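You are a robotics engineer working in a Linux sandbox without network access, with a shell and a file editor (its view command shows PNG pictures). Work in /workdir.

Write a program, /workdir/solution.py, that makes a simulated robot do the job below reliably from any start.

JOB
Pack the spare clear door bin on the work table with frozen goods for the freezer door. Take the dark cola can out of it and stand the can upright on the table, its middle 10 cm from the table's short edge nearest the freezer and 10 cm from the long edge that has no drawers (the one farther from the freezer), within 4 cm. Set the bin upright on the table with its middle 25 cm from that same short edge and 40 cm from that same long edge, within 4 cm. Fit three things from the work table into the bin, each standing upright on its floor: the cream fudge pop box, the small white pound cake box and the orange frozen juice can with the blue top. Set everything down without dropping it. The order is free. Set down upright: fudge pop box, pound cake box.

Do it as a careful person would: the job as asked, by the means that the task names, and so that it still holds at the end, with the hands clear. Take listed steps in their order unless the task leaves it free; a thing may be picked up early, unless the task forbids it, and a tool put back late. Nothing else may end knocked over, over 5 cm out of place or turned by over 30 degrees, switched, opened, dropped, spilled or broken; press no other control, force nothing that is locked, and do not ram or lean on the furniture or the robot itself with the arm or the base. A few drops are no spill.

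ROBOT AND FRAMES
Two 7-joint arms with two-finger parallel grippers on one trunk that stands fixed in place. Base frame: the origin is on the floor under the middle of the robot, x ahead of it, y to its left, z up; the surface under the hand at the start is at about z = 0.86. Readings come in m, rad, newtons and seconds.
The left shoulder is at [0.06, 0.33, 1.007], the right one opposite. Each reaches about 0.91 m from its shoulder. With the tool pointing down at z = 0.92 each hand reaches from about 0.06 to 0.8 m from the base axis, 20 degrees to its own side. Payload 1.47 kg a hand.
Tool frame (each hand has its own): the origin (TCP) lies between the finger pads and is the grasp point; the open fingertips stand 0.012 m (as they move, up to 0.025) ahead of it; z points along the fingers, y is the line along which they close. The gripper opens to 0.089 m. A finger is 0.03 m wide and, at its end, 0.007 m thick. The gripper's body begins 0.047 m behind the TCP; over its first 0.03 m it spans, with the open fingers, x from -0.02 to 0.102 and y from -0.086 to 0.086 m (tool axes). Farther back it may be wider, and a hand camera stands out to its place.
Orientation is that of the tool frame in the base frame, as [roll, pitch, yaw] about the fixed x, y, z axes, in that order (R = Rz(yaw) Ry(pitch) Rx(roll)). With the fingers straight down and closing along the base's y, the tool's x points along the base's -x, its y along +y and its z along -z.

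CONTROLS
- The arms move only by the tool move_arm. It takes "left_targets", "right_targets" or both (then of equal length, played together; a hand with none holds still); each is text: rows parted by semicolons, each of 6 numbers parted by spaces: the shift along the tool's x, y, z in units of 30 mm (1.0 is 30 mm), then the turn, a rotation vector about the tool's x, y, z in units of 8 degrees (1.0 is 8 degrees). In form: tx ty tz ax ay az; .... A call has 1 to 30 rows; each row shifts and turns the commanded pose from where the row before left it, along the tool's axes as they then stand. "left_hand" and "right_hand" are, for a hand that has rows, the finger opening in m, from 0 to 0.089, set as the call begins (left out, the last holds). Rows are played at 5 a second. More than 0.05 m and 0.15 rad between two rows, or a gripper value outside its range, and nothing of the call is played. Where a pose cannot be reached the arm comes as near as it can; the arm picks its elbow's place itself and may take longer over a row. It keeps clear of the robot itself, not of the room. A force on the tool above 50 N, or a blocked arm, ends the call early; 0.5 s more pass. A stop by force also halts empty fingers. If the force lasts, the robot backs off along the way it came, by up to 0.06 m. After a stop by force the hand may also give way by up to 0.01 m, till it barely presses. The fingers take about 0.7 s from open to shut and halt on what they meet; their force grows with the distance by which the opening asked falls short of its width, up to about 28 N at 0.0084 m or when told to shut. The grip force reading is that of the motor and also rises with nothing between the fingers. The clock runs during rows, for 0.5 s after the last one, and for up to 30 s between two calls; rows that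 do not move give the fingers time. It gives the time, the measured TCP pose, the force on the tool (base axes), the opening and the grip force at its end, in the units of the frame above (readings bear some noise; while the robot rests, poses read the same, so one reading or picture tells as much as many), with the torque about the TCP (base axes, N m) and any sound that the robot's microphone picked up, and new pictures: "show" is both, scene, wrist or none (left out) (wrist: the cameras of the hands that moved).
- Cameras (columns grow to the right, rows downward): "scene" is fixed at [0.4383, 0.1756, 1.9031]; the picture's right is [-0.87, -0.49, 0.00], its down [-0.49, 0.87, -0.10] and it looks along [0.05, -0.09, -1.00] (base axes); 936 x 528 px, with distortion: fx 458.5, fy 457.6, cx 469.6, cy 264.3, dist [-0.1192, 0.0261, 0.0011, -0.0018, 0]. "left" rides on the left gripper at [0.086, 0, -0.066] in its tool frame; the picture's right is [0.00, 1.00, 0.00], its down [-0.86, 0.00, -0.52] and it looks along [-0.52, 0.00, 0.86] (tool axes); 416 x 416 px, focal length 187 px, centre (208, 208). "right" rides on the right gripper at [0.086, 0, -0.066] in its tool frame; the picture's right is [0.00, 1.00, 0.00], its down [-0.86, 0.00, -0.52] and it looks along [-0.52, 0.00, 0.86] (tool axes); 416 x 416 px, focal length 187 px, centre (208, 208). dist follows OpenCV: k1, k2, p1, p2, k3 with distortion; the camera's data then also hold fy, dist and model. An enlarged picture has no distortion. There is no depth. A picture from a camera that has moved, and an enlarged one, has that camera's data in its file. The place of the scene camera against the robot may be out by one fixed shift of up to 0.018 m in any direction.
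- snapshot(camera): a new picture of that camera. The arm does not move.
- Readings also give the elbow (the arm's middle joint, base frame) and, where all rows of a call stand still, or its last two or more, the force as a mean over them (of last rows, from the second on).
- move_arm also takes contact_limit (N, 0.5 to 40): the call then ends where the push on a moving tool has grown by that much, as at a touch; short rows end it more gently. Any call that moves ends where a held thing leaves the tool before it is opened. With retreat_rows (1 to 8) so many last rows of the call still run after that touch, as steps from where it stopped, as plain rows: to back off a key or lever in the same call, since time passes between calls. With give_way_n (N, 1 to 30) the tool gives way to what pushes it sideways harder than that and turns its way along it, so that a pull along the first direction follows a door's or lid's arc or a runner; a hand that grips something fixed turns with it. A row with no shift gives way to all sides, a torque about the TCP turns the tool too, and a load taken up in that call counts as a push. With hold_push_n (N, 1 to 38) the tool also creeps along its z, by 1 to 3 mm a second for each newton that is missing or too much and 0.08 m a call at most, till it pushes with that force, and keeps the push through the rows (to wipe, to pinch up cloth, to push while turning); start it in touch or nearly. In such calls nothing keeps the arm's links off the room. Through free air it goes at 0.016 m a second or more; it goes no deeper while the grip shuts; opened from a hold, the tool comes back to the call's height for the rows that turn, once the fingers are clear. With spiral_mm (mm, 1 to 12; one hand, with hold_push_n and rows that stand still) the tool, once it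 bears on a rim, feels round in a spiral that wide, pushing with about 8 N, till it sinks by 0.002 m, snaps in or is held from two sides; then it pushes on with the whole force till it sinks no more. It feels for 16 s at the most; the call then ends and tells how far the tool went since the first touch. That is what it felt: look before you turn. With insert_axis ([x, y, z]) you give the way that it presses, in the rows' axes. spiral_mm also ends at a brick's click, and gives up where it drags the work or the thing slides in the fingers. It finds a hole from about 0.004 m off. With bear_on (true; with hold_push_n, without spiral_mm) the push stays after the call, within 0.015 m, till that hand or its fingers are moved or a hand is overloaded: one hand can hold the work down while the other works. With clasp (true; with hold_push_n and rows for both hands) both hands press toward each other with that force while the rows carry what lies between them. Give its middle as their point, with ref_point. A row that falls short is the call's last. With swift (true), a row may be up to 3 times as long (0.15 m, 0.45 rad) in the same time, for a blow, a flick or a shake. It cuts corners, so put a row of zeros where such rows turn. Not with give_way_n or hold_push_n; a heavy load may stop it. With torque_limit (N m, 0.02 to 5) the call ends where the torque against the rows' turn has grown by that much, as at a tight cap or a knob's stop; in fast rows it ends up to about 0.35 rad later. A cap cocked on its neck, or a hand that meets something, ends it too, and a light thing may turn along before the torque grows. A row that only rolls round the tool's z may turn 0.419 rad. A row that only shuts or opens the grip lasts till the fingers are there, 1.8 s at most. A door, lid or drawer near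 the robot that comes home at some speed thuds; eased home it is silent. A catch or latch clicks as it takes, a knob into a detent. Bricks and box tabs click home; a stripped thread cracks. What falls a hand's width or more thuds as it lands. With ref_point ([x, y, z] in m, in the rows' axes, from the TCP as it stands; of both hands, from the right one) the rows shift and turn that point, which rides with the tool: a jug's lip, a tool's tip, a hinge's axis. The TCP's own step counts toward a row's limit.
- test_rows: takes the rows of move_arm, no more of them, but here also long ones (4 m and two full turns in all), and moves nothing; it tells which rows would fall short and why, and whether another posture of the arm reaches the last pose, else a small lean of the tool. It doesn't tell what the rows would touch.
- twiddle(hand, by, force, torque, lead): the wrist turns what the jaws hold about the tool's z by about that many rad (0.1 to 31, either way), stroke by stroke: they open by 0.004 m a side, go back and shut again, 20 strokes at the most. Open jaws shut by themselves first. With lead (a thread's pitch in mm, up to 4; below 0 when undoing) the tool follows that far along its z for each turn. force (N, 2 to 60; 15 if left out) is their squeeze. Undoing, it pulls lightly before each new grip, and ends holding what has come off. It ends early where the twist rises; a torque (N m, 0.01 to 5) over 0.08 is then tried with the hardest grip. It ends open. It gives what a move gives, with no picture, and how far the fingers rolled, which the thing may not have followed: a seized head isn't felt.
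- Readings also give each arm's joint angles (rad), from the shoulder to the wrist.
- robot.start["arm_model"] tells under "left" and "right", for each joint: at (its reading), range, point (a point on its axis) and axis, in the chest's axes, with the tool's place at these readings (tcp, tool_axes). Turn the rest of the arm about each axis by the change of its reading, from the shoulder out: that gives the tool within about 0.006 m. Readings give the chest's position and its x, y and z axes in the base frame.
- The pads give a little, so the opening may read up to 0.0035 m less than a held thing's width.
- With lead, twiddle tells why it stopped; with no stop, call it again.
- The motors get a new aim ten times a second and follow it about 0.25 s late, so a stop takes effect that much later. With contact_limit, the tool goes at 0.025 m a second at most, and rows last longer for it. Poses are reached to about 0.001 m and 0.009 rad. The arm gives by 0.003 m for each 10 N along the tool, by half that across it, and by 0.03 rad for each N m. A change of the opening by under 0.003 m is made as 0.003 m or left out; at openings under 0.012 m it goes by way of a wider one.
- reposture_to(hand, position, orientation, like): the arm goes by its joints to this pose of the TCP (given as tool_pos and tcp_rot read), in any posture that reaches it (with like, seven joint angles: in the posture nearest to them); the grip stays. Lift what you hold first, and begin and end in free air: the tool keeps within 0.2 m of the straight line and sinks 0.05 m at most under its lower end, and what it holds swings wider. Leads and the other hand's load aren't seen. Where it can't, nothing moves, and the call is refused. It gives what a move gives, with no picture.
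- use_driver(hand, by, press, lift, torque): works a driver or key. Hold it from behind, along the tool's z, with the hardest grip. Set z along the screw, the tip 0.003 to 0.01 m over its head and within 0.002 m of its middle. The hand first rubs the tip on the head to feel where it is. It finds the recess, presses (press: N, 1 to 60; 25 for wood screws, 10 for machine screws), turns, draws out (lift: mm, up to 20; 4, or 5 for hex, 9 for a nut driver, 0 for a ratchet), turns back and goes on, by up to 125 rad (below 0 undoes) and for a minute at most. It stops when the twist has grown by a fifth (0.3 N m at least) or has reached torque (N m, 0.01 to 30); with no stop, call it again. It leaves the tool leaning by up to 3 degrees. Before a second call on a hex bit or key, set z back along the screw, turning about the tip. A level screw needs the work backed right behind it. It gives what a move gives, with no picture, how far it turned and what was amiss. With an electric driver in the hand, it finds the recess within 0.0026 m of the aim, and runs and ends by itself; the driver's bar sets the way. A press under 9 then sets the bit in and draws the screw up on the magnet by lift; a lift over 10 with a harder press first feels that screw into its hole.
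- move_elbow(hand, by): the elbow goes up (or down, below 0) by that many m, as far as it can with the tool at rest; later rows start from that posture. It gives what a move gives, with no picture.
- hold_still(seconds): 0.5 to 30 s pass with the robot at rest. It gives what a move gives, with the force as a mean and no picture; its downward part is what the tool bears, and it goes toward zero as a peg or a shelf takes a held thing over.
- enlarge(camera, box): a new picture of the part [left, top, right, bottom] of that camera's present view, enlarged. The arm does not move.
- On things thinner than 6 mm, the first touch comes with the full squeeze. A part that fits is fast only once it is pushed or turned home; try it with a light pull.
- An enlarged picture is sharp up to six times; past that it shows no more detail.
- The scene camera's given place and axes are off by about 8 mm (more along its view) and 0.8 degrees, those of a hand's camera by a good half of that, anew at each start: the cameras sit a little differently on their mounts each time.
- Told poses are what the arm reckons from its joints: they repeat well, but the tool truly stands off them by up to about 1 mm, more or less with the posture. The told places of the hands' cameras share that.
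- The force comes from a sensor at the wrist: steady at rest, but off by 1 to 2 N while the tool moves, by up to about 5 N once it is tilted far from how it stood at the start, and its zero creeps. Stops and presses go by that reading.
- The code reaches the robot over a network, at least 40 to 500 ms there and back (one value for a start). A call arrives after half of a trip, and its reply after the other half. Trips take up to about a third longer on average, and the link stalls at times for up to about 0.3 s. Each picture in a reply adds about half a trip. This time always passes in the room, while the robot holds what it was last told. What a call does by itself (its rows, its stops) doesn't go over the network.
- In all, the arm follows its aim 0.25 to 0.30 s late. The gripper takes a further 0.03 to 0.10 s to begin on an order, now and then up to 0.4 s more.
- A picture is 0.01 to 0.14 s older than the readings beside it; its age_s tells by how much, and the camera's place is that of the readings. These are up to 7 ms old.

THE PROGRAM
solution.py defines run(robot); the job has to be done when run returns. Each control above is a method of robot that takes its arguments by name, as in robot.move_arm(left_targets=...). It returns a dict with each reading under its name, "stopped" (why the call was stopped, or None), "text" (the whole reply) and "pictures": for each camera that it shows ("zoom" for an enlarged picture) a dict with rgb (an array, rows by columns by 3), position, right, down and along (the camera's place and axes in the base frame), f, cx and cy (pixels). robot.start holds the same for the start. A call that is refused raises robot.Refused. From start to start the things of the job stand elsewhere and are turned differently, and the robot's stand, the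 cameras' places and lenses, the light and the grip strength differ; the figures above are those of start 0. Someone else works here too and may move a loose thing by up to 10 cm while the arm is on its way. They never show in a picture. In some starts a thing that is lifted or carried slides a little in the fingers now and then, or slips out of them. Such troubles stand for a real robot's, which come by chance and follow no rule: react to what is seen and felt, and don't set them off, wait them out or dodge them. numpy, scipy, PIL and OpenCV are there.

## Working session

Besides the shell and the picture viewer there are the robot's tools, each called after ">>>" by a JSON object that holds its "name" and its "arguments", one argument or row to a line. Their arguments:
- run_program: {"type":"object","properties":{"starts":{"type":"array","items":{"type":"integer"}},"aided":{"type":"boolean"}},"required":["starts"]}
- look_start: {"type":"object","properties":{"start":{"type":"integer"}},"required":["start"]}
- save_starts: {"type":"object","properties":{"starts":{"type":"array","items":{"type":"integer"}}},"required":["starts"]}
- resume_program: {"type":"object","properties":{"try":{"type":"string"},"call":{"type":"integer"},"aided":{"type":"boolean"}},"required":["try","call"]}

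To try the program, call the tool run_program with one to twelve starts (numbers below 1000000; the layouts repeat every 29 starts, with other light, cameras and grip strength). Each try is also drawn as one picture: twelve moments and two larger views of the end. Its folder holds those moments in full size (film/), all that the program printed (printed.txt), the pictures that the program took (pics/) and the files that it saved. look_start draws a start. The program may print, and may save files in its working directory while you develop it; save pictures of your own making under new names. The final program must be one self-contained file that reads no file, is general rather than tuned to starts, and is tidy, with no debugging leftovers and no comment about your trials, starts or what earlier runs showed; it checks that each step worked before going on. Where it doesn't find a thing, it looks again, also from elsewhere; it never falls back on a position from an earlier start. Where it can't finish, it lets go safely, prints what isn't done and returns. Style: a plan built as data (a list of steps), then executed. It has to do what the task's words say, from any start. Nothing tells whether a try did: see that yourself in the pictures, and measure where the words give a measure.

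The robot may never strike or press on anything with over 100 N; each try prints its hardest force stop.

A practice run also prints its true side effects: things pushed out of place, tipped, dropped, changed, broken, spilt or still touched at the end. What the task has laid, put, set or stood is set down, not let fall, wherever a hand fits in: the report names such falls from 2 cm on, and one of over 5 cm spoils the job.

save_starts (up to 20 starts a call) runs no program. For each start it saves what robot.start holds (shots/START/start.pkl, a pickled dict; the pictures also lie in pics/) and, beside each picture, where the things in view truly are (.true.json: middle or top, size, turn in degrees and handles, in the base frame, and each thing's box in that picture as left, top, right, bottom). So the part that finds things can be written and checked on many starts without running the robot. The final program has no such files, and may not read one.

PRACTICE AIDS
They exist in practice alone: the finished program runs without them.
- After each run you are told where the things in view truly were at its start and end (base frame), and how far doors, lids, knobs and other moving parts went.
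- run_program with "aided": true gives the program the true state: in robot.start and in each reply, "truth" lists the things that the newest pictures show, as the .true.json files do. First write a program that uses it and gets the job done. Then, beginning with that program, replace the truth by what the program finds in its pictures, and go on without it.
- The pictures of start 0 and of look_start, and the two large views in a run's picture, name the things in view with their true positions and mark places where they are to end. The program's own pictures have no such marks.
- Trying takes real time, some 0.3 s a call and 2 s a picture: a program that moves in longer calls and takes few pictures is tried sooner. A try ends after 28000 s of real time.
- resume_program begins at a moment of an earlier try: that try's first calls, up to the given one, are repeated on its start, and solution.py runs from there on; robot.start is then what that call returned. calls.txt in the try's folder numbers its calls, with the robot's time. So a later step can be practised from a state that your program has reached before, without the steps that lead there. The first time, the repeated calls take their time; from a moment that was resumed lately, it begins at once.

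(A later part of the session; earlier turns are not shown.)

```bash
cd /workdir && cat src/30_shapes.py
```

```text
# -------------------------------------------------------------------- shapes

def block(low, high):
    """The corners of an axis-aligned block."""
    return np.array(list(product(*zip(low, high))), float)


def ring(radius, z, count=24):
    angles = np.arange(count) * 2 * PI / count
    return np.c_[radius * np.cos(angles), radius * np.sin(angles), np.full(count, z)]


def box_distance(points, half):
    beyond = np.abs(points) - half
    return np.linalg.norm(np.maximum(beyond, 0), axis=-1) + np.minimum(beyond.max(-1), 0)


def cut_up(segments, length=0.02):
    """Long segments as several short ones."""
    pieces = []
    for a, b in segments:
        ends = np.linspace(a, b, int(np.linalg.norm(b - a) / length) + 2)
        pieces += zip(ends, ends[1:])
    return np.array(pieces).reshape(-1, 2, 3)


def finger_reach(opening):
    """How far the fingertips stand ahead of the grasp point."""
    return 0.025 - 0.013 * (opening / OPEN) ** 3


def finger_blocks(opening):
    """The fingers and their links as (low, high) blocks in the tool frame."""
    pad, tip, knee = opening / 2, finger_reach(opening), 0.058 + 0.32 * opening
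    finger = [((-0.015, pad, tip - 0.012), (0.015, pad + 0.007, tip)),
              ((-0.015, pad, tip - 0.045), (0.015, pad + 0.013, tip - 0.012)),
              ((-0.012, pad, tip - 0.066), (0.012, pad + 0.032, tip - 0.045)),
              ((-0.010, pad + 0.015, tip - 0.095), (0.010, knee, tip - 0.066))]
    mirrored = [((a[0], -b[1], a[2]), (b[0], -a[1], b[2])) for a, b in finger]
    return finger + mirrored


def block_skin(low, high, pitch):
    """Points all over the surface of a block."""
    counts = np.ceil((np.subtract(high, low)) / pitch).astype(int) + 1
    points = lattice(*map(np.linspace, low, high, counts)).reshape(-1, 3)
    return points[((points == low) | (points == high)).any(1)]


# The gripper's body, its camera with the bracket, and the wrist, in the tool frame.
HAND_BLOCKS = [((-0.025, -0.052, -0.09), (0.025, 0.052, -0.046)), ((0.078, -0.014, -0.1), (0.112, 0.014, -0.063)),
               ((-0.06, -0.018, -0.125), (0.078, 0.018, -0.088)), ((-0.045, -0.05, -0.27), (0.045, 0.05, -0.125))]
HAND_BULK = np.vstack([block_skin(*part, pitch) for part, pitch in zip(HAND_BLOCKS, (0.014, 0.02, 0.025, 0.04))])


@lru_cache
def gripper_points(opening):
    fingers = [block_skin(low, high, 0.012) for low, high in finger_blocks(opening)]
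    return np.vstack(fingers + [HAND_BULK])


ALL_YAWS = np.arange(16) * PI / 8
TILTS = np.array([0, 0.2, -0.2, 0.35, -0.35, 0.5, -0.5, 0.65, -0.65, 0.8, -0.8, 0.95, -0.95])
DEPTHS = (0.036, 0.028, 0.019, 0.01, 0.002)
STANDING = np.eye(3)
ON_SIDE = turn([0, PI / 2, 0])
ON_FACE = turn([0, 0, PI / 2]) @ turn([PI / 2, 0, 0])


@dataclass
class Patch:
    """How a level part of a thing looks from above: a cue, weighted over the part's area."""
    cue: str
    height: float
    region: callable
    weight: float


def oblong(half_x, half_y, middle_x=0.0):
    return lambda x, y: (abs(x - middle_x) < half_x) & (abs(y) < half_y)


def border(half_x, half_y, width=0.012):
    inner, outer = oblong(half_x, half_y), oblong(half_x + width, half_y + width)
    return lambda x, y: outer(x, y) & ~inner(x, y)


def annulus(inner, outer):
    return lambda x, y: (np.hypot(x, y) >= inner) & (np.hypot(x, y) < outer)


@dataclass(eq=False)
class Thing:
    """A solid with its frame at its middle and z toward its top."""
    name: str
    size: tuple
    place: np.ndarray = field(default=None, init=False)
    least_support = 0.45
    near_misses = (0,)  # shifts along y by which its model may settle on the wrong edges
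    sure_force = None  # the grip force that holds a soft thing; None if it bears a full squeeze
    symmetry = None  # the turn about z after which it looks the same; None if it is round

    @property
    def half(self):
        return np.array(self.size) / 2

    @property
    def hull(self):
        return outward(self.place, self.corners)

    @property
    def top(self):
        return self.hull[:, 2].max()

    @property
    def upright(self):
        return self.place[2, 2] > 0.97

    @property
    def resting_side(self):
        return self.side_up(self.place)

    def side_up(self, place):
        """The direction in its frame that will point up when it has settled from a given place."""
        up = place[2, :3]
        if self.symmetry is None and abs(up[2]) < 0.7:
            return unit(up * [1, 1, 0])
        return np.sign(up) * (abs(up) == abs(up).max())

    def rest_height(self, up):
        """How high the frame lies over what the thing rests on, with that direction in it up."""
        return -(self.corners @ up).min()

    def distance(self, points):
        """Signed distance to the surface, for points in the thing's frame."""
        return box_distance(points, self.half)

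    def twins(self):
        """The turns that leave its shape as it is."""
        return [turn(angle * UP) for angle in np.arange(0, 2 * PI - 0.01, self.symmetry or PI / 90)]

    def move_to(self, place):
        """Take a new place: of those that look alike, the one that is turned least."""
        if self.place is not None:
            twins = [place @ frame(axes=twin) for twin in self.twins()]
            place = max(twins, key=lambda twin: (twin * self.place)[:3, :3].sum())
        self.place = place

    def bites(self, width, firmness):
        """The openings to ask, one after the other, of fingers that meet it at a given width."""
        return [max(width + 0.005, 0.013), 0.0]

    def pinched(self, tool, opening):
        """Its shape between the fingers."""
        return self

    def solids(self):
        """Convex parts that together fill the thing where it now is."""
        return [self.hull]

    def grips(self, up):
        """Hand poses from which the thing can be turned that way up, each with the width met and a cost."""
        toward = unit(UP + self.place[:3, :3] @ up)
        top = (self.hull @ toward).max() - self.place[:3, 3] @ toward
        for (yaw, width, cost), tilt in product(self.pinches(), TILTS):
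            poses = [np.r_[self.place[:3, 3] + max(top - depth, 0) * toward, yaw, tilt] for depth in DEPTHS]
            for pose, depth in zip(poses, DEPTHS):
                bulk = inward(self.place, outward(tool_frame(pose), HAND_BULK))
                if self.distance(bulk).min() > 0.009:
                    yield pose, width, cost + 20 * max(0.028 - depth, 0) + 3 * abs(depth - 0.028)

    def edges(self, view, place):
        """The outline and the borders of the faces in sight, as short segments."""
        eye = inward(place, view.position)
        pixels = view.project(outward(place, self.corners)).astype(np.float32)
        loops = [cv2.convexHull(pixels, returnPoints=False)[:, 0]]
        loops += [face for face, normal in self.faces
                  if unit(eye - self.corners[face].mean(0)) @ normal > 0.15]
        pairs = {tuple(sorted(pair)) for loop in loops for pair in zip(loop, np.roll(loop, 1))}
        return cut_up(self.corners[np.array(sorted(pairs))]), None


class Carton(Thing):
    symmetry = PI

    def __init__(self, name, size, give, sure_force):
        """give: the share of its width by which a gentle grip squeezes it."""
        super().__init__(name, size)
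        self.give, self.sure_force = give, sure_force
        self.corners = block(-self.half, self.half)
        loops = ([0, 1, 3, 2], [4, 5, 7, 6], [0, 1, 5, 4], [2, 3, 7, 6], [0, 2, 6, 4], [1, 3, 7, 5])
        self.faces = [(loop, unit(self.corners[loop].mean(0))) for loop in loops]
        self.skin = block_skin(-self.half, self.half, 0.018)

    def twins(self):
        return [STANDING] + [turn(PI * axis) for axis in np.eye(3)]

    def bites(self, width, firmness):
        return np.arange(width * (1 - self.give * firmness), width + 0.004, FINGER_STEP)[::-1]

    def pinched(self, tool, opening):
        size = np.array(self.size)
        size[np.abs(tool[:3, 1] @ self.place[:3, :3]).argmax()] = opening + 0.0005
        return Carton(self.name, size, self.give, self.sure_force)

    def pinches(self):
        """The yaws at which the fingers can close on two faces, each with the width met and a cost.

        A soft thing is safer between the faces that are farther apart.
        """
        for axis, width in zip(self.place[:3, :2].T, self.size):
            if abs(axis[2]) < 0.3 and width < OPEN - 0.01:
                yield from ((heading(axis) + side * PI / 2, width, 0.5 * self.give / width) for side in (1, -1))

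    def looks(self):
        """For each way of resting: the axes, the span of yaws that differ, and the patches."""
        for axes in (STANDING, ON_SIDE, ON_FACE):
            x, y, z = np.abs(axes) @ self.half
            yield axes, PI, [Patch('pale', 2 * z, oblong(x, y), 0.5),
                             Patch('pale', 2 * z, border(x, y), -0.5)]


class Can(Thing):
    def __init__(self, name, profile, standing, lying):
        """profile: (radius, height) from the foot up; standing and lying: its patches."""
        radii, heights = np.array(profile).T
        super().__init__(name, (2 * radii.max(), 2 * radii.max(), heights[-1]))
        self.standing, self.lying = standing, lying
        self.corners = np.vstack([ring(r, z - self.half[2]) for r, z in profile])
        index = np.arange(len(self.corners)).reshape(len(profile), -1)
        self.faces = [(index[0], -UP), (index[-1], UP)]
        self.skin = np.vstack([ring(self.half[0], z * self.half[2]) for z in np.linspace(-1, 1, 6)])

    def pinches(self):
        yaws = ALL_YAWS if self.upright else heading(self.place[:3, 2]) + np.array([0, PI])
        return [(yaw, self.size[0], 0.0) for yaw in yaws]

    def looks(self):
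        yield STANDING, 0.05, self.standing
        yield ON_SIDE, 2 * PI, self.lying

    def distance(self, points):
        flat = np.stack([np.linalg.norm(points[..., :2], axis=-1), points[..., 2]], -1)
        return box_distance(flat, self.half[1:])


class Bin(Thing):
    """The door bin.  Its frame lies under the middle of its floor, x toward the lipped front."""
    FLOOR, BACK_HEIGHT, FRONT_HEIGHT, WALL = 0.003, 0.096, 0.072, 0.0025
    INNER_WALLS = (-0.064, 0.059)
    least_support = 0.3
    near_misses = (0, 0.013, -0.013, 0.026, -0.026)
    symmetry = 2 * PI
    # Half of the wall, from the back round to the front: foot (x, y), rim (x, y, z), lip width.
    HALF_WALL = np.array([(-60.5, 0, -64.3, 0, 96, 0), (-60.5, 102, -64.3, 102, 96, 0),
                          (-57.8, 108, -60.8, 111, 96, 0), (-51, 110.5, -52, 114.5, 96, 0),
                          (-38, 110.5, -38, 114.5, 96, 0), (-10, 110.5, -10, 114, 73, 0),
                          (11, 125.5, 10, 129, 72, 0), (12, 125.5, 11, 129, 72, 16),
                          (40, 125.5, 40, 129, 72, 16), (52, 120.5, 54, 123, 72, 13),
                          (56.5, 109, 59, 109, 72, 9.5), (56.5, 0, 59, 0, 72, 9.5)]) / 1000

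    def __init__(self, name):
        super().__init__(name, (0.138, 0.296, 0.096))
        wall = np.vstack([self.HALF_WALL, self.HALF_WALL[-2::-1] * [1, -1, 1, -1, 1, 1]])
        self.foot = np.c_[wall[:, :2], np.full(len(wall), self.FLOOR)]
        steps = unit(np.diff(self.foot, axis=0))
        along = unit(np.vstack([steps[-1:] + steps[:1], steps[:-1] + steps[1:], steps[-1:] + steps[:1]]))
        out, rim = np.cross(UP, along), wall[:, 2:5]
        self.lines = np.stack([self.foot, self.foot + self.WALL * out - self.FLOOR * UP,
                               rim, rim + (self.WALL + wall[:, 5:]) * out], 1)
        self.pieces = np.stack([cut for a, b in zip(self.lines, self.lines[1:])
                                for ends in [np.linspace(a, b, int(np.linalg.norm(b[0] - a[0]) / 0.02) + 2)]
                                for cut in zip(ends, ends[1:])])
        self.pieces = self.pieces[np.linalg.norm(self.pieces[:, 0, 0] - self.pieces[:, 1, 0], axis=1) > 0.005]
        self.corners = self.lines.reshape(-1, 3)
        floor = lattice(np.linspace(-0.03, 0.03, 3), np.linspace(-0.08, 0.08, 5), [0])
        self.skin = np.vstack([self.pieces[:, 0, 1::2].reshape(-1, 3), floor.reshape(-1, 3)])

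    def rest_height(self, up):
        return 0.0

    def offset(self, x, y):
        """How far places lie outside the floor's outline."""
        half = self.HALF_WALL[:, :2]
        point = np.stack([x, abs(y)], -1)[..., None, :] - half[:-1]
        leg = np.diff(half, axis=0)
        share = np.clip((point * leg).sum(-1) / (leg * leg).sum(-1), 0, 1)
        gap = np.linalg.norm(point - share[..., None] * leg, axis=-1).min(-1)
        within = (x > half[0, 0]) & (x < half[-1, 0]) & (abs(y) < np.interp(x, *half[1:-1].T))
        return np.where(within, -gap, gap)

    def looks(self):
        def band(low, high, back=-1.0, front=1.0):
            return lambda x, y: (self.offset(x, y) > low) & (self.offset(x, y) < high) & (x > back) & (x < front)

        yield STANDING, 2 * PI, [Patch('ridge', 0.004, band(-0.002, 0.004), 0.35),
                                 Patch('ridge', 0.04, band(-0.001, 0.005), 0.1),
                                 Patch('ridge', 0.04, band(0.025, 0.04), -0.15),
                                 Patch('ridge', 0.072, band(0.002, 0.015, back=0.012), 0.3),
                                 Patch('ridge', 0.094, band(0.001, 0.007, front=-0.035), 0.25),
                                 Patch('ridge', 0.094, band(0.011, 0.02, front=-0.035), -0.1)]

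    def distance(self, points):
        """Distance to the walls, as seen from above."""
        offset = self.offset(points[..., 0], points[..., 1])
        return np.maximum(0.003 - offset, offset - 0.022)

    def solids(self):
        return outward(self.place, self.pieces[:, :, 2:].reshape(-1, 4, 3))

    def grips(self, up):
        """Pinches near the middle of the back wall, which has no lip."""
        for along, depth, side, tilt in product((0, 0.005, 0.01), (0.012, 0.002), (1, -1), TILTS[:5]):
            point = outward(self.place, np.array([self.INNER_WALLS[0] - self.WALL / 2, along, self.BACK_HEIGHT - depth]))
            yield np.r_[point, heading(self.place[:3, 0]) + side * PI / 2, tilt], self.WALL, 5 * (along - depth)

    def edges(self, view, place):
        """Both borders of each piece of wall as it is seen, and the side on which the wall lies."""
        pixels = view.project(outward(place, self.pieces))
        along = unit(pixels[:, 1, 0] - pixels[:, 0, 0])
        across = (pixels.mean(1) * np.c_[-along[:, 1], along[:, 0]][:, None]).sum(-1)
        index = np.arange(len(across))
        segments = [self.pieces[index, :, pick] for pick in (across.argmin(1), across.argmax(1))]
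        return np.concatenate(segments), np.repeat([1, -1], len(index))


def make_things():
    return {
        'bin': Bin('door bin'),
        'juice': Can('frozen juice can', [(0.031, 0), (0.032, 0.095), (0.032, 0.111)],
                     [Patch('blue', 0.111, annulus(0, 0.032), 0.6),
                      Patch('blue', 0.111, annulus(0.034, 0.046), -0.4)],
                     [Patch('blue', 0.055, oblong(0.007, 0.024, 0.048), 0.5),
                      Patch('blue', 0.055, oblong(0.012, 0.024, 0.026), -0.15),
                      Patch('pale', 0.058, oblong(0.028, 0.02, -0.027), 0.3),
                      Patch('bare', 0.031, border(0.058, 0.035), 0.1)]),
        'cola': Can('cola can', [(0.026, 0), (0.0325, 0.008), (0.0325, 0.095), (0.0275, 0.115)],
                    [Patch('metal', 0.113, annulus(0, 0.025), 0.5),
                     Patch('brown', 0.104, annulus(0.028, 0.034), 0.3),
                     Patch('metal', 0.113, annulus(0.03, 0.04), -0.25)],
                    [Patch('brown', 0.058, oblong(0.008, 0.022, 0.044), 0.3),
                     Patch('brown', 0.06, oblong(0.055, 0.024), 0.4),
                     Patch('bare', 0.033, border(0.06, 0.037), 0.3)]),
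        'fudge': Carton('fudge pop box', (0.19, 0.05, 0.125), give=0.095, sure_force=5.5),
        'cake': Carton('pound cake box', (0.075, 0.05, 0.125), give=0.144, sure_force=3.25),
    }
```

```bash
cd /workdir && grep -E '^(24[6-9]|25[0-8]) ' runs/054_start91/joints.txt | cut -c1-330; grep -nE '^ *(24[6-9]|25[0-8])\b' runs/054_start91/calls.txt | cut -c1-250; cat dev/hook.py dev/hook2.py
```

```text
246 move_arm [0.5, 0.34, 0.96, 0.0, 0.32, 1.3, -0.06, -0.37, 0.05, 2.67, -1.89, 0.31, 2.14] | [0.44, -0.32, 1.22, 0.06, -0.32, 1.31, -0.27, -0.2, 0.1, 1.53, 0.28, 1.85, 1.47]
247 move_arm [0.5, 0.34, 0.96, 0.0, 0.32, 1.3, -0.06, -0.37, 0.05, 2.67, -1.89, 0.31, 2.14] | [0.44, -0.32, 1.22, 0.06, -0.32, 1.31, -0.27, -0.2, 0.1, 1.53, 0.28, 1.85, 1.47]
248 move_arm [0.5, 0.34, 0.94, 0.01, 0.33, 1.3, -0.04, -0.34, 0.04, 2.67, -1.98, 0.34, 2.24] | [0.44, -0.32, 1.22, 0.06, -0.32, 1.31, -0.27, -0.2, 0.1, 1.53, 0.28, 1.85, 1.47]
249 move_arm [0.5, 0.34, 0.94, 0.01, 0.33, 1.3, -0.04, -0.33, 0.04, 2.67, -1.98, 0.34, 2.23] | [0.44, -0.32, 1.22, 0.06, -0.32, 1.31, -0.27, -0.2, 0.1, 1.53, 0.28, 1.85, 1.47]
250 move_arm [0.5, 0.34, 1.04, -0.05, 0.32, 1.28, -0.04, -0.55, 0.02, 2.67, -1.34, 0.3, 1.54] | [0.44, -0.32, 1.22, 0.06, -0.32, 1.31, -0.27, -0.2, 0.1, 1.53, 0.28, 1.85, 1.47]
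251 move_arm [0.5, 0.34, 1.04, -0.05, 0.32, 1.28, -0.04, -0.55, 0.02, 2.67, -1.34, 0.3, 1.55] | [0.44, -0.32, 1.22, 0.06, -0.32, 1.31, -0.27, -0.2, 0.1, 1.53, 0.28, 1.85, 1.47]
254 move_arm [0.52, 0.35, 1.04, 0.0, 0.46, 1.27, 0.89, -0.6, -0.88, 2.35, -0.38, 0.78, -0.2] | [0.44, -0.32, 1.22, 0.06, -0.32, 1.31, -0.27, -0.2, 0.1, 1.53, 0.28, 1.85, 1.47]
255 move_elbow [0.52, 0.35, 1.03, 0.0, 0.39, 1.29, 0.44, -0.42, -0.5, 2.37, 0.02, 0.72, -0.5] | [0.44, -0.32, 1.22, 0.06, -0.32, 1.31, -0.27, -0.2, 0.1, 1.53, 0.28, 1.85, 1.47]
256 move_arm [0.53, 0.35, 1.04, 0.1, 0.34, 1.3, 0.59, -0.04, -0.62, 1.88, -0.02, 1.3, -1.2] | [0.44, -0.32, 1.22, 0.06, -0.32, 1.31, -0.27, -0.2, 0.1, 1.53, 0.28, 1.85, 1.47]
246:246 485.3 s move_arm
247:247 486.4 s move_arm
248:248 489.5 s move_arm
249:249 490.9 s move_arm
250:250 493.1 s move_arm
251:251 494.6 s move_arm
252:252 495.0 s snapshot
253:253 495.6 s enlarge
254:254 499.8 s move_arm
255:255 501.4 s move_elbow
256:256 504.4 s move_arm
257:257 504.9 s snapshot
258:258 505.5 s snapshot


# ---- development hooks
import pickle, traceback, time as _time
np.set_printoptions(suppress=True, linewidth=200, precision=1)
_N={'juice':'frozen juice can','cola':'drink can','fudge':'fudge pop box','cake':'pound cake box','bin':'door bin'}
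_L=[]; _T={}; _S={'n':0,'t':0,'w':None}; _V=[]
def _log(*a):
    open('log.txt','a').write('%3d %5.1f '%(_S['n'],_S['t'])+' '.join(str(x) for x in a)+'\n')
def _err(thing,place=None):
    place=thing.place if place is None else place
    key=[k for k,t in _S['w'].bench.things.items() if t is thing][0]
    if _N[key] not in _T or place is None: return '-'
    t=_T[_N[key]]; p=outward(place,np.array([0.002,0,0.048])) if key=='bin' else place[:3,3]
    dy=0
    if key=='bin': dy=wrap(heading(place[:3,0])+PI/2-np.radians(t['yaw']))
    elif key in('fudge','cake') and not t['tilt']: dy=wrap(heading(place[:3,0])-np.radians(t['yaw']),PI)
    return 'err %s tilt %.0f/%s'%(np.r_[(p-t['centre'])*1000,np.degrees(dy)],np.degrees(np.arccos(min(1,place[2,2]))),t['tilt'])
class _Proxy:
    def __init__(s,r):
        s._r=r; s.start=r.start; s.Refused=r.Refused
        for t in r.start.get('truth',[]): _T[t['name']]=t
    def __getattr__(s,n):
        f=getattr(s._r,n)
        def g(**k):
            r=f(**k); _S['n']+=1; _S['t']=r.get('t',_S['t'])
            if 'left_elbow' in r: open('joints.txt','a').write('%d %s '%(_S['n'],n)+' | '.join(str(np.round(np.r_[r[a+'_tool_pos'],r[a+'_elbow'],r[a+'_joint angles']],2).tolist()) for a in ('left','right'))+'\n')
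            for t in r.get('truth',[]) or []:
                o=_T.get(t['name'])
                if o and 'centre' in t and np.abs(np.subtract(o['centre'],t['centre'])[:2]).max()>0.004 and t.get('foot_top_z',[0])[0]<0.865: _log('   TRUTH',t['name'],o['centre'],o['yaw'],'->',t['centre'],t['yaw'],'tilt',t['tilt'])
                _T[t['name']]=t
            snd=[l for l in r.get('text','').split('\n') if 'sound' in l.lower() or 'hear' in l.lower()]
            if (r.get('stopped') and 'as much as was asked' not in r['stopped']) or snd: _log('   STOP',n,(r.get('stopped') or '')[:90],snd)
            return r
        return g
def _wrap(cls,name,after=None,before=None):
    f=getattr(cls,name)
    def g(self,*a,**k):
        if before: before(self,*a,**k)
        t0=_time.process_time()
        try: r=f(self,*a,**k)
        except Setback as e:
            if not getattr(e,'seen',0): _log('SETBACK in',name,e); e.seen=1
            raise
        _S['dt']=_time.process_time()-t0
        if after: after(self,r,*a,**k)
        return r
    setattr(cls,name,g)
_fit=fit
def fit(*a,**k):
    r=_fit(*a,**k); _S.setdefault('fits',[]).append('%.2f/%d'%r[1:]); return r
def _fits():
    f=_S.pop('fits',[]); return ' '.join(sorted(f,reverse=True)[:4])
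def _keep(tag,th,views,**k):
    _V.append(dict(n=_S['n'],tag=tag,name=th.name,views=[v.raw for v in views],truth=dict(_T),places={k:t.place for k,t in _S['w'].bench.things.items()},**k))
_vi=View.__init__
def _vinit(self,picture,tool,opening,mount,*a,**k):
    _vi(self,picture,tool,opening,mount,*a,**k); self.raw=[picture,tool,opening,mount]
_sm=View.set_mount
def _setm(self,m):
    _sm(self,m)
    if hasattr(self,'raw'): self.raw[3]=m
View.__init__=_vinit; View.set_mount=_setm
_run=run
def run(robot):
    _wi=Worker.__init__
    def wi(self,r): _wi(self,r); _S['w']=self
    Worker.__init__=wi
    try: _run(_Proxy(robot))
    except Exception: _log(traceback.format_exc()); print(traceback.format_exc()[-600:])
    finally: pickle.dump(_V,open('views.pkl','wb'))
_wrap(Bench,'locate',lambda s,r,th,v,**k:_log('locate',th.name,r,_err(th),_fits(),'%.1fs'%_S['dt']),lambda s,th,v,**k:_keep('locate',th,v,kw=k))
_wrap(Bench,'refit',lambda s,r,th,v:_log('refit',th.name,r,_err(th),_fits()),lambda s,th,v:_keep('refit',th,v))
_wrap(Bench,'tell_top',lambda s,r,th,v:isinstance(th,Carton) and not th.upright and _log('top',th.name,th.place[:3,2],print_on_end(th,v,1,s.opaque(th)),print_on_end(th,v,-1,s.opaque(th))))
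_wrap(Worker,'choose',lambda s,r,th,g,hold=None:_log('plan' if hold else 'PLAN',th.name,r.hold.arm.side,np.round(r.hold.grip,3).tolist(),'w',r.hold.width,'to',np.round(r.landing,3).tolist(),'GOAL' if any(r.goal is x for x in g) else 'spot','%.1fs'%_S['dt']))
_lt=Worker.look_twice
def _lt2(s,*a): _S['v']=_lt(s,*a); return _S['v']
Worker.look_twice=_lt2
def _load(s,r,th,hold,into):
    _keep('load',th,_S['v'],held=_S['held'],tool=hold.arm.tool)
    _log('load',th.name,'slid',(hold.held-_S['held'])[:3,3]*1000,'%.0f deg'%np.degrees(Rotation.from_matrix(hold.held[:3,:3]@_S['held'][:3,:3].T).as_rotvec()[1]),_err(th),_S.pop('lf',''),_fits(),'w %.4f %.1fN'%(hold.arm.opening,hold.arm.reading('grip_force')))
_wrap(Worker,'look_at_load',_load,lambda s,th,hold,into:_S.update(held=hold.held))
_wrap(Arm,'feel_to',lambda s,r,p,*a,**k:r and _log('   touch',(s.tool[:3,3]-p[:3])*1000,s.reading('ft_force')))
_wrap(Arm,'squeeze',lambda s,r,w:w[-1] and _log('   squeezed',s.opening,s.reading('grip_force')))
for _n in ('bring','take','deliver','travel','let_go','take_stock'): _wrap(Worker,_n)
_wrap(Arm,'settled_grip_force',lambda s,r:_log('   FORCE %.1f at %.1f'%(r,s.opening*1000)))
_wrap(Worker,'bears_plucking',lambda s,r,h:_log('   TEST slid %.0f'%((h.arm.tool[2,3]-h.grip[2])*1000),r))
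_wrap(Bench,'notice_moves',lambda s,r,v:_fits(),lambda s,v:_keep('notice',s.bin,v))
```

```bash
cd /workdir && awk '$1>=195 && $1<=300' runs/054_start91/log.txt | cut -c1-220; echo; cat runs/054_start149/log.txt | awk '$1>=100' | cut -c1-200 | grep -vE 'refit|locate' | head -120
```

```text
200 390.3    FORCE 3.3 at 42.8
203 402.0    touch [ 0.3 -0.1 15.1] [-0.7  1.6 -2. ]
203 402.0    TEST slid 11 False
211 412.7    squeezed 0.0431 3.0
217 423.0    FORCE 3.0 at 43.1
220 434.6    touch [-0.1  0.6 15.4] [-0.7  1.3 -2. ]
220 434.6    TEST slid 11 False
228 446.3    squeezed 0.0425 4.0
234 456.6    FORCE 3.4 at 42.5
237 469.3    touch [0.3 0.1 4.9] [-0.6  1.1 -1.8]
237 469.3    TEST slid 1 True
237 469.3 plan pound cake box left [0.552, 0.36, 0.923, 3.534, 0.648] w 0.05 to [0.507, 0.34, 0.947, 3.534, -0.923] spot 0.1s
242 477.9 load pound cake box slid [ 1.4 -0.  -0.1] -3 deg err [-0.6 -0.5 -0.3  0. ] tilt 4/4  0.81/42 w 0.0425 3.8N
242 477.9 plan pound cake box left [0.507, 0.34, 0.973, 3.534, -0.923] w 0.05 to [0.505, 0.339, 0.945, 3.534, -0.982] spot 0.1s
248 489.5    touch [-1.3  0.4 11.9] [-0.2 -1.1 -1.5]
253 494.6 refit pound cake box True err [-0.7 -1.1  0.5  0.6] tilt 0/0 0.79/54
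253 494.6 PLAN pound cake box left [0.529, 0.35, 0.957, 1.966, 0.0] w 0.075 to [0.412, 0.045, 0.96, 3.136, -0.0] GOAL 0.3s
254 499.8    STOP move_arm stopped in row 10 (left hand): the arm was blocked; the commanded pose is now the measured []
255 501.4 SETBACK in travel left arm: stopped in row 10 (left hand): the arm was blocked; the commanded pose is now the measured one
255 501.4 PLAN pound cake box left [0.529, 0.35, 0.957, 1.966, 0.0] w 0.075 to [0.412, 0.045, 0.96, 3.136, -0.0] GOAL 0.2s
260 504.4 locate pound cake box True err [-0.2 -0.2  0.5  0.4] tilt 0/0 0.94/74 0.94/74 0.36/74 0.35/73 0.8s
268 522.7    squeezed 0.066 3.9
274 533.1    FORCE 3.8 at 66.0
277 545.9    touch [ 0.4 -0.4  5.6] [-0.1 -0.1 -1.2]
277 545.9    TEST slid 2 True
277 545.9 plan pound cake box left [0.53, 0.35, 0.959, 1.959, 0.004] w 0.075 to [0.413, 0.045, 0.962, 3.133, 0.004] GOAL 0.1s
281 554.0 refit door bin True err [-0.3 -0.6 -0.  -0.2] tilt 0/0 0.74/34 0.64/119 0.64/119 0.64/119
281 554.0 load pound cake box slid [ 0.4 -0.2  0.6] -0 deg err [-1.2 -0.   0.2  0.5] tilt 0/0   w 0.0651 2.0N
281 554.0 plan pound cake box left [0.425, 0.045, 1.081, 3.133, 0.004] w 0.075 to [0.412, 0.044, 0.962, 3.135, -0.004] GOAL 0.1s
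286 568.9    touch [ 0.8  0.3 13. ] [-0.8  0.5 -1.2]
291 573.5 refit pound cake box True err [-1.2 -0.5 -0.5 -0.7] tilt 0/0 0.77/69
291 573.5 refit door bin True err [-0.6 -0.6 -0.  -0.2] tilt 0/0 0.59/106 0.59/106 0.33/88 0.32/118
291 573.5 refit frozen juice can True err [-0.2  0.4 -0.5  0. ] tilt 0/0 0.82/62
291 573.5 PLAN fudge pop box right [0.609, -0.192, 0.957, 3.61, 0.0] w 0.05 to [0.476, 0.102, 0.96, 4.709, 0.0] GOAL 0.2s
297 583.5 locate fudge pop box True err [-0.4 -0.1  0.5 -0. ] tilt 0/0 0.91/86 0.91/86 0.52/86 0.50/47 0.9s

105 185.1 PLAN pound cake box left [0.697, 0.379, 0.907, 3.429, 0.0] w 0.05 to [0.53, 0.35, 0.907, 3.534, 0.0] spot 0.3s
110 188.7 top pound cake box [1.  0.3 0. ] 0 -0.01647223342410706
115 199.2    STOP move_arm stopped in row 1 (left hand): the held thing left the tool; the commanded pose is now the  []
118 205.9    STOP move_arm stopped in row 1 (left hand): the held thing left the tool; the commanded pose is now the  []
119 210.5    squeezed 0.0435 1.5
125 218.7    FORCE 1.4 at 43.5
131 227.0    FORCE 1.2 at 43.5
137 233.6    STOP move_arm stopped in row 1 (left hand): the held thing left the tool; the commanded pose is now the  []
139 239.0    squeezed 0.0423 2.3
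145 247.4    FORCE 2.4 at 42.3
151 254.4    STOP move_arm stopped in row 1 (left hand): the held thing left the tool; the commanded pose is now the  []
154 261.0    squeezed 0.0415 2.8
160 269.2    FORCE 2.9 at 41.5
163 281.0    touch [0.3 0.4 4.4] [ 0.1 -0.2 -1.8]
163 281.0    TEST slid 0 True
163 281.0 plan pound cake box left [0.698, 0.38, 0.907, 3.436, -0.0] w 0.05 to [0.53, 0.35, 0.907, 3.534, 0.0] spot 0.1s
167 285.2 load pound cake box slid [ 0.   0.1 -0.4] 0 deg err [ 0.5 -0.7 -0.1  0. ] tilt 90/90  0.94/44 w 0.0412 3.2N
167 285.2 plan pound cake box left [0.53, 0.35, 0.933, 3.534, 0.0] w 0.05 to [0.53, 0.35, 0.907, 3.534, 0.0] spot 0.1s
172 292.1    touch [-0.1 -0.6 12.4] [ 0.  -0.2 -2.3]
177 296.6 PLAN pound cake box left [0.553, 0.358, 0.922, 3.532, 0.65] w 0.05 to [0.507, 0.341, 0.947, 3.534, -0.921] spot 0.2s
182 299.1 top pound cake box [0.9 0.4 0. ] 2.6724298765833865 0.016242995487895723
189 311.2    squeezed 0.0432 1.7
195 319.6    FORCE 1.6 at 43.2
201 327.9    FORCE 1.7 at 43.2
208 335.1    squeezed 0.042 3.4
214 343.4    FORCE 2.8 at 42.0
222 352.0    squeezed 0.0412 3.2
228 360.2    FORCE 3.0 at 41.2
231 371.7    touch [-1.1 -0.2  7.8] [-0.1 -0.2 -2.7]
231 371.7    TEST slid 4 False
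238 379.3    STOP move_arm stopped in row 1 (left hand): the held thing left the tool; the commanded pose is now the  []
240 384.7    squeezed 0.0415 3.6
246 392.9    FORCE 3.0 at 41.5
249 404.1    touch [ 0.8  0.3 10.5] [ 0.  -0.6 -2.6]
249 404.1    TEST slid 6 False
254 410.1    STOP move_arm stopped in row 1 (left hand): the held thing left the tool; the commanded pose is now the  []
256 416.0    STOP move_arm stopped in row 1 (left hand): the held thing left the tool; the commanded pose is now the  []
258 423.2    STOP move_arm stopped in row 1 (left hand): the held thing left the tool; the commanded pose is now the  []
260 428.6    squeezed 0.0409 2.5
266 436.8    FORCE 2.4 at 40.9
269 447.6    touch [-0.3 -0.1 11.6] [ 0.  -0.4 -2.5]
269 447.6    TEST slid 8 False
276 456.2    STOP move_arm stopped in row 1 (left hand): the held thing left the tool; the commanded pose is now the  []
278 461.6    squeezed 0.0403 3.0
284 469.8    FORCE 2.7 at 40.3
287 481.0    touch [-0.  -0.1  9. ] [-0.2 -0.4 -2.9]
287 481.0    TEST slid 5 False
288 482.0 SETBACK in take the fingers got no hold on the pound cake box
293 486.1 top pound cake box [0.9 0.4 0. ] 1.1530813389280337 0.018630398771056673
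293 486.1 PLAN pound cake box left [0.555, 0.361, 0.922, 3.537, 0.65] w 0.05 to [0.507, 0.341, 0.947, 3.534, -0.921] spot 0.2s
298 488.5 top pound cake box [0.9 0.4 0. ] 2.6723327418082707 0.014291377277032929
305 501.1    squeezed 0.0429 1.4
311 509.3    FORCE 1.2 at 42.9
317 517.5    FORCE 1.0 at 42.9
323 524.8    STOP move_arm stopped in row 1 (left hand): the held thing left the tool; the commanded pose is now the  []
325 530.2    squeezed 0.0423 1.0
331 538.5    FORCE 1.3 at 42.3
337 546.8    FORCE 1.2 at 42.3
345 555.6    squeezed 0.0415 1.6
351 563.8    FORCE 1.7 at 41.5
357 572.1    FORCE 1.8 at 41.5
365 579.9    squeezed 0.0403 2.2
371 588.3    FORCE 2.8 at 40.3
374 598.3    STOP move_arm stopped in row 1 (left hand): the held thing left the tool; the commanded pose is now the  []
374 598.3    touch [ 0.5  0.1 14.9] [ 0.1  0.  -1.9]
374 598.3    TEST slid 11 False
382 606.7    squeezed 0.04 3.0
388 615.0    FORCE 3.1 at 40.0
391 626.6    touch [ 0.3 -0.1  5.9] [ 0.2 -0.2 -2.8]
391 626.6    TEST slid 2 True
391 626.6 plan pound cake box left [0.556, 0.361, 0.924, 3.539, 0.651] w 0.05 to [0.506, 0.34, 0.947, 3.534, -0.92] spot 0.1s
393 632.7    STOP move_arm stopped in row 16 (left hand): the held thing left the tool; the commanded pose is now the []
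396 634.5 load pound cake box slid [-1.7  0.   1.9] -1 deg err [-0.1  0.6 -0.1  0. ] tilt 1/3  0.74/38 w 0.0400 3.0N
396 634.5 plan pound cake box left [0.505, 0.34, 0.971, 3.531, -0.921] w 0.05 to [0.505, 0.339, 0.949, 3.534, -0.945] spot 0.1s
402 642.7    touch [-0.6 -0.5 11. ] [-0.2 -0.6 -1.7]
407 646.5 PLAN pound cake box left [0.529, 0.35, 0.957, 1.966, 0.0] w 0.075 to [0.415, 0.046, 0.96, 3.143, 0.0] GOAL 0.3s
420 665.8    STOP move_arm stopped in row 1 (left hand): the held thing left the tool; the commanded pose is now the  []
421 670.4    squeezed 0.0653 1.9
427 678.8    FORCE 2.4 at 65.3
436 687.7    squeezed 0.0641 3.5
442 695.9    FORCE 3.3 at 63.5
445 707.5    touch [-0.5 -0.2  5.2] [ 0.  -0.6 -3. ]
445 707.5    TEST slid 1 True
445 707.5 plan pound cake box left [0.529, 0.35, 0.958, 1.965, 0.003] w 0.075 to [0.415, 0.047, 0.961, 0.002, 0.003] GOAL 0.1s
449 715.6 load pound cake box slid [-1.5  0.1 -0.6] 0 deg err [ 2.7 -2.3  0.8  0.3] tilt 0/0   w 0.0635 2.9N
449 715.6 plan pound cake box left [0.427, 0.047, 1.08, 0.002, 0.003] w 0.075 to [0.414, 0.046, 0.961, 0.003, 0.005] GOAL 0.1s
454 727.8    touch [ 0.6  0.7 13.3] [ 0.  -0.9 -3. ]
459 731.7 PLAN fudge pop box right [0.609, -0.193, 0.957, 3.61, 0.0] w 0.05 to [0.478, 0.108, 0.96, 4.714, 0.0] GOAL 0.2s
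473 758.3    squeezed 0.0481 7.5
479 766.5    FORCE 7.9 at 48.1
482 778.5    touch [-1.2  0.4  4.3] [-0.3 -0.4 -4.8]
482 778.5    TEST slid 0 True
482 778.5 plan fudge pop box right [0.608, -0.193, 0.957, 3.615, 0.003] w 0.05 to [0.477, 0.107, 0.96, 4.716, 0.003] GOAL 0.1s
486 784.7 load fudge pop box slid [-1.6 -0.1 -0.1] 0 deg err [ 0.2 -1.2 -0.   0. ] tilt 0/0   w 0.0481 7.2N
486 784.7 plan fudge pop box right [0.482, 0.107, 1.113, 4.716, 0.003] w 0.05 to [0.478, 0.11, 0.96, 4.717, 0.004] GOAL 0.1s
491 798.4    touch [-0.  -0.3 12.6] [-0.2 -0.2 -5. ]
```

```bash
cd /workdir && cat src/45_eye.py src/50_bench.py
```

```text
class Camera:
    """The camera on one hand."""

    def __init__(self, arm):
        self.arm, self.mount, self.wide = arm, np.zeros(6), None

    def look(self):
        arm = self.arm
        picture = arm.robot.snapshot(camera=arm.side)['pictures'][arm.side]
        self.wide = View(picture, arm.tool, arm.opening, self.mount)
        return self.wide

    def look_closely(self, points):
        """An enlarged view of the part of the picture that holds the points."""
        arm, size = self.arm, self.wide.rgb.shape[0]
        pixels = self.wide.project(outward(self.wide.tool, inward(arm.tool, points)))
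        side = np.clip(np.ptp(pixels, axis=0).max() + 16, size / 5, size)
        corner = np.clip((pixels.min(0) + pixels.max(0) - side) / 2, 0, size - side)
        reply = arm.robot.enlarge(camera=arm.side, box=[int(v) for v in (*corner, *(corner + side))])
        return View(reply['pictures']['zoom'], arm.tool, arm.opening, self.mount)


# --------------------------------------------------------------------- bench

FREEZER_HEIGHT = 2.0
NEARBY = 0.18


class Relief:
    """A height map of the table and what stands on it, to tell how much room a move leaves."""
    PITCH = 0.002
    MARGINS = (0.002, 0.004, 0.008, 0.014, 0.022)
    CORNER = np.array(SEARCH_AREA)[:, 0]

    def __init__(self, ground, solids):
        heights = np.zeros_like(ground)
        for solid in sorted(solids, key=lambda points: points[:, 2].max()):
            cells = ((solid[:, :2] - self.CORNER) / self.PITCH)[:, ::-1]
            cv2.fillConvexPoly(heights, cv2.convexHull(cells.round().astype(np.int32)), solid[:, 2].max())
        heights, self.grown = np.maximum(heights, ground), []
        for margin in self.MARGINS:
            disc = cv2.getStructuringElement(cv2.MORPH_ELLIPSE, (2 * round(margin / self.PITCH) + 1,) * 2)
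            self.grown.append(cv2.dilate(heights, disc) + margin)

    def room(self, points):
        """The widest of the margins that all points keep."""
        points = points.reshape(-1, 3)
        cells = ((points[:, :2] - self.CORNER) / self.PITCH).round().astype(int)
        cells = np.ravel_multi_index(cells.T, self.grown[0].shape, mode='clip')
        for margin, heights in zip(self.MARGINS[::-1], self.grown[::-1]):
            close = points[:, 2] <= heights.take(cells)
            if not close.any():
                return margin
            points, cells = points[close], cells[close]
        return 0.0

    def room_along(self, waypoints, points):
        """The room left by points that ride with the tool."""
        poses = trace(waypoints, 0.015, 0.1)
        return self.room(points @ tool_axes(poses).transpose(0, 2, 1) + poses[:, None, :3])


class Bench:
    """What is known of the table and the things on it."""

    def __init__(self):
        self.things = make_things()
        self.bin = self.things['bin']
        self.corner = self.width = self.ground = None

    def others(self, thing):
        return [other for other in self.things.values() if other is not thing and other.place is not None]

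    def opaque(self, but=None):
        return [other for other in self.others(but) if other is not self.bin]

    def find_table(self, views, pitch=0.003):
        """Find the near corner on the side away from the freezer, and the table's width."""
        best = 0
        for yaw in np.linspace(-0.12, 0.12, 17):
            axes = turn(yaw * UP)
            grid = level_grid(SEARCH_AREA, TABLE_Z, pitch)
            wood = level_map(views, 'bare', grid @ axes.T)
            onward, leftward = (ndimage.gaussian_filter1d(wood.mean(axis), 1.5, order=1) for axis in (1, 0))
            sharpness = onward.max() + leftward.max() - leftward.min()
            if sharpness > best:
                best, self.corner = sharpness, frame(axes @ grid[onward.argmax(), leftward.argmax()], axes)
                self.width = (leftward.argmin() - leftward.argmax()) * pitch

    def inland(self, points):
        """How far points lie inside the table's edges."""
        x, y, _ = np.moveaxis(inward(self.corner, points), -1, 0)
        return np.minimum(x, np.minimum(y, self.width - y))

    def from_freezer(self, points):
        """How far points are from the freezer, which stands behind the table's other near corner."""
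        if self.corner is None:
            return np.full(points.shape[:-1], np.inf)
        x, y, _ = np.moveaxis(inward(self.corner, points), -1, 0)
        return np.hypot(np.maximum(x + 0.07, 0), np.maximum(self.width + 0.05 - y, 0))

    def in_bin(self, position):
        return self.bin.place is not None and self.bin.offset(*inward(self.bin.place, position)[:2]) < 0

    def settled(self, thing, place):
        """A place, brought to rest on the table or on the bin's floor."""
        level = TABLE_Z + Bin.FLOOR * (thing is not self.bin and self.in_bin(place[:3, 3]))
        return frame([*place[:2, 3], level + thing.rest_height(place[2, :3])], place[:3, :3])

    def riders(self, thing):
        """The things that stand in a thing, and so move with it."""
        return [other for other in self.others(thing) if thing is self.bin and self.in_bin(other.place[:3, 3])]

    def put(self, thing, place):
        """Note a thing's new place; if it has clearly moved, its riders have gone along."""
        for rider in self.riders(thing):
            if np.linalg.norm((place - thing.place)[:3, 3]) > 0.015:
                rider.place = place @ np.linalg.inv(thing.place) @ rider.place
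        thing.move_to(place)

    def match(self, thing, views, start):
        """How well a thing's model fits the views, at rest near a given place, and where it fits best."""
        fits = [fit(thing, views, self.settled(thing, start @ frame([0, shift, 0])), blockers=self.opaque(thing))
                for shift in thing.near_misses]
        place, support, count = max(fits, key=lambda one: (one[1] - 0.2) * one[2])
        return support * count / (count + 8), place

    def locate(self, thing, views, within=None):
        """Look for a thing, within a distance of its last place or anywhere; tell whether it was found."""
        def vacant(points):
            free = self.inland(points) > 0
            for other in self.opaque(thing) if thing is not self.bin else ():
                free &= other.distance(inward(other.place, points + 0.03 * UP)) > 0.015
            return free

        area = SEARCH_AREA if within is None else thing.place[:2, 3:] + [-within, within]
        best, found = 0, None
        for start in chain([] if thing.place is None else [thing.place], guesses(thing, views, area, vacant)):
            merit, place = self.match(thing, views, start)
            unmoved = thing.place is not None and np.linalg.norm((place - thing.place)[:3, 3]) < 0.005
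            if merit > max(best, thing.least_support * (0.7 if unmoved else 1)):
                best, found = merit + 0.02, place
        if found is not None:
            self.put(thing, found)
            self.tell_top(thing, views)
        return found is not None

    def refit(self, thing, views):
        """Check that a thing is where it is thought to be, and sharpen its place."""
        merit, place = self.match(thing, views, thing.place)
        if merit > thing.least_support:
            self.put(thing, place)
        return merit > thing.least_support

    def notice_moves(self, views):
        """Look anew for the things that the views show to have left their places."""
        for thing in self.others(None):
            _, support, count = fit(thing, views, thing.place, blockers=self.opaque(thing))
            if count > 25 and support < 0.7 * thing.least_support:
                self.locate(thing, views, within=NEARBY)

    def locate_held(self, thing, views, tool, opening):
        """See whether a held thing has swung or sunk in the fingers."""
        held, shape, best = np.linalg.inv(tool) @ thing.place, thing.pinched(tool, opening), 0.2
        for swing, sag in product((0, 0.15, -0.15, 0.35, -0.35, 0.6, -0.6), (0, 0.012, 0.024)):
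            start = frame(-sag * UP) @ tool @ frame(axes=turn([0, swing, 0])) @ held
            place, support, _ = fit(shape, views, start, IN_FINGERS, tool[:3, :3], self.opaque(thing))
            if support > best + 0.09:
                best, thing.place = support, place
            if best > 1.5 * thing.least_support:
                break

    def tell_top(self, thing, views):
        """Make the frame of a lying carton point to its top, which bears print while its bottom is plain."""
        if isinstance(thing, Carton) and not thing.upright:
            top, bottom = (print_on_end(thing, views, end, self.opaque(thing)) for end in (1, -1))
            if top < bottom:
                thing.place = turned(thing.place, PI * UP)

    def gaps(self, thing, place):
        """For each other thing, how far it is from this one at a given place."""
        points = outward(place, thing.skin)
        return {other: other.distance(inward(other.place, points)).min() for other in self.others(thing)}

    def relief(self, without, also=()):
        solids = [solid for thing in self.others(None) if thing not in without for solid in thing.solids()]
        return Relief(self.ground, solids + list(also))

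    def map_clutter(self, views, pitch=0.008):
        """Chart the heights of everything else, by carving away the space that the views see through."""
        ballots = []
        for view in views:
            mask = view.open_view.copy()
            for thing in self.others(None):
                view.paint(mask, thing.hull, 0, margin=3)
            empty = ndimage.grey_opening(ndimage.grey_closing(view.cues['empty'], 3), 13)
            pixels = lattice(*map(np.arange, mask.shape))[..., ::-1]
            on_table = self.inland(view.on_level(pixels, TABLE_Z)) > 0.01
            ballots.append(np.dstack([mask * on_table * (1 - empty), mask * empty]))
        ground = level_grid(SEARCH_AREA, TABLE_Z, pitch)
        heights, solid = np.full(ground.shape[:2], TABLE_Z, np.float32), False
        gaps = 9 * (self.inland(ground) < 0.01)
        for z in np.arange(0.005, 0.3, 0.015):
            votes = sum(view.read(ballot, view.project(ground + z * UP)) for view, ballot in zip(views, ballots))
            ayes, noes = np.moveaxis(votes, -1, 0)
            solid = np.where(ayes + noes > 0.9, ayes > 3 * noes, solid)
            gaps += ~solid
            heights[solid & (gaps < 4)] = TABLE_Z + z + 0.015
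        heights = cv2.morphologyEx(heights, cv2.MORPH_OPEN, np.ones((3, 3)))
        heights[self.from_freezer(ground) < 0.05] = FREEZER_HEIGHT
        self.ground = ndimage.zoom(heights, pitch / Relief.PITCH, order=0)
```

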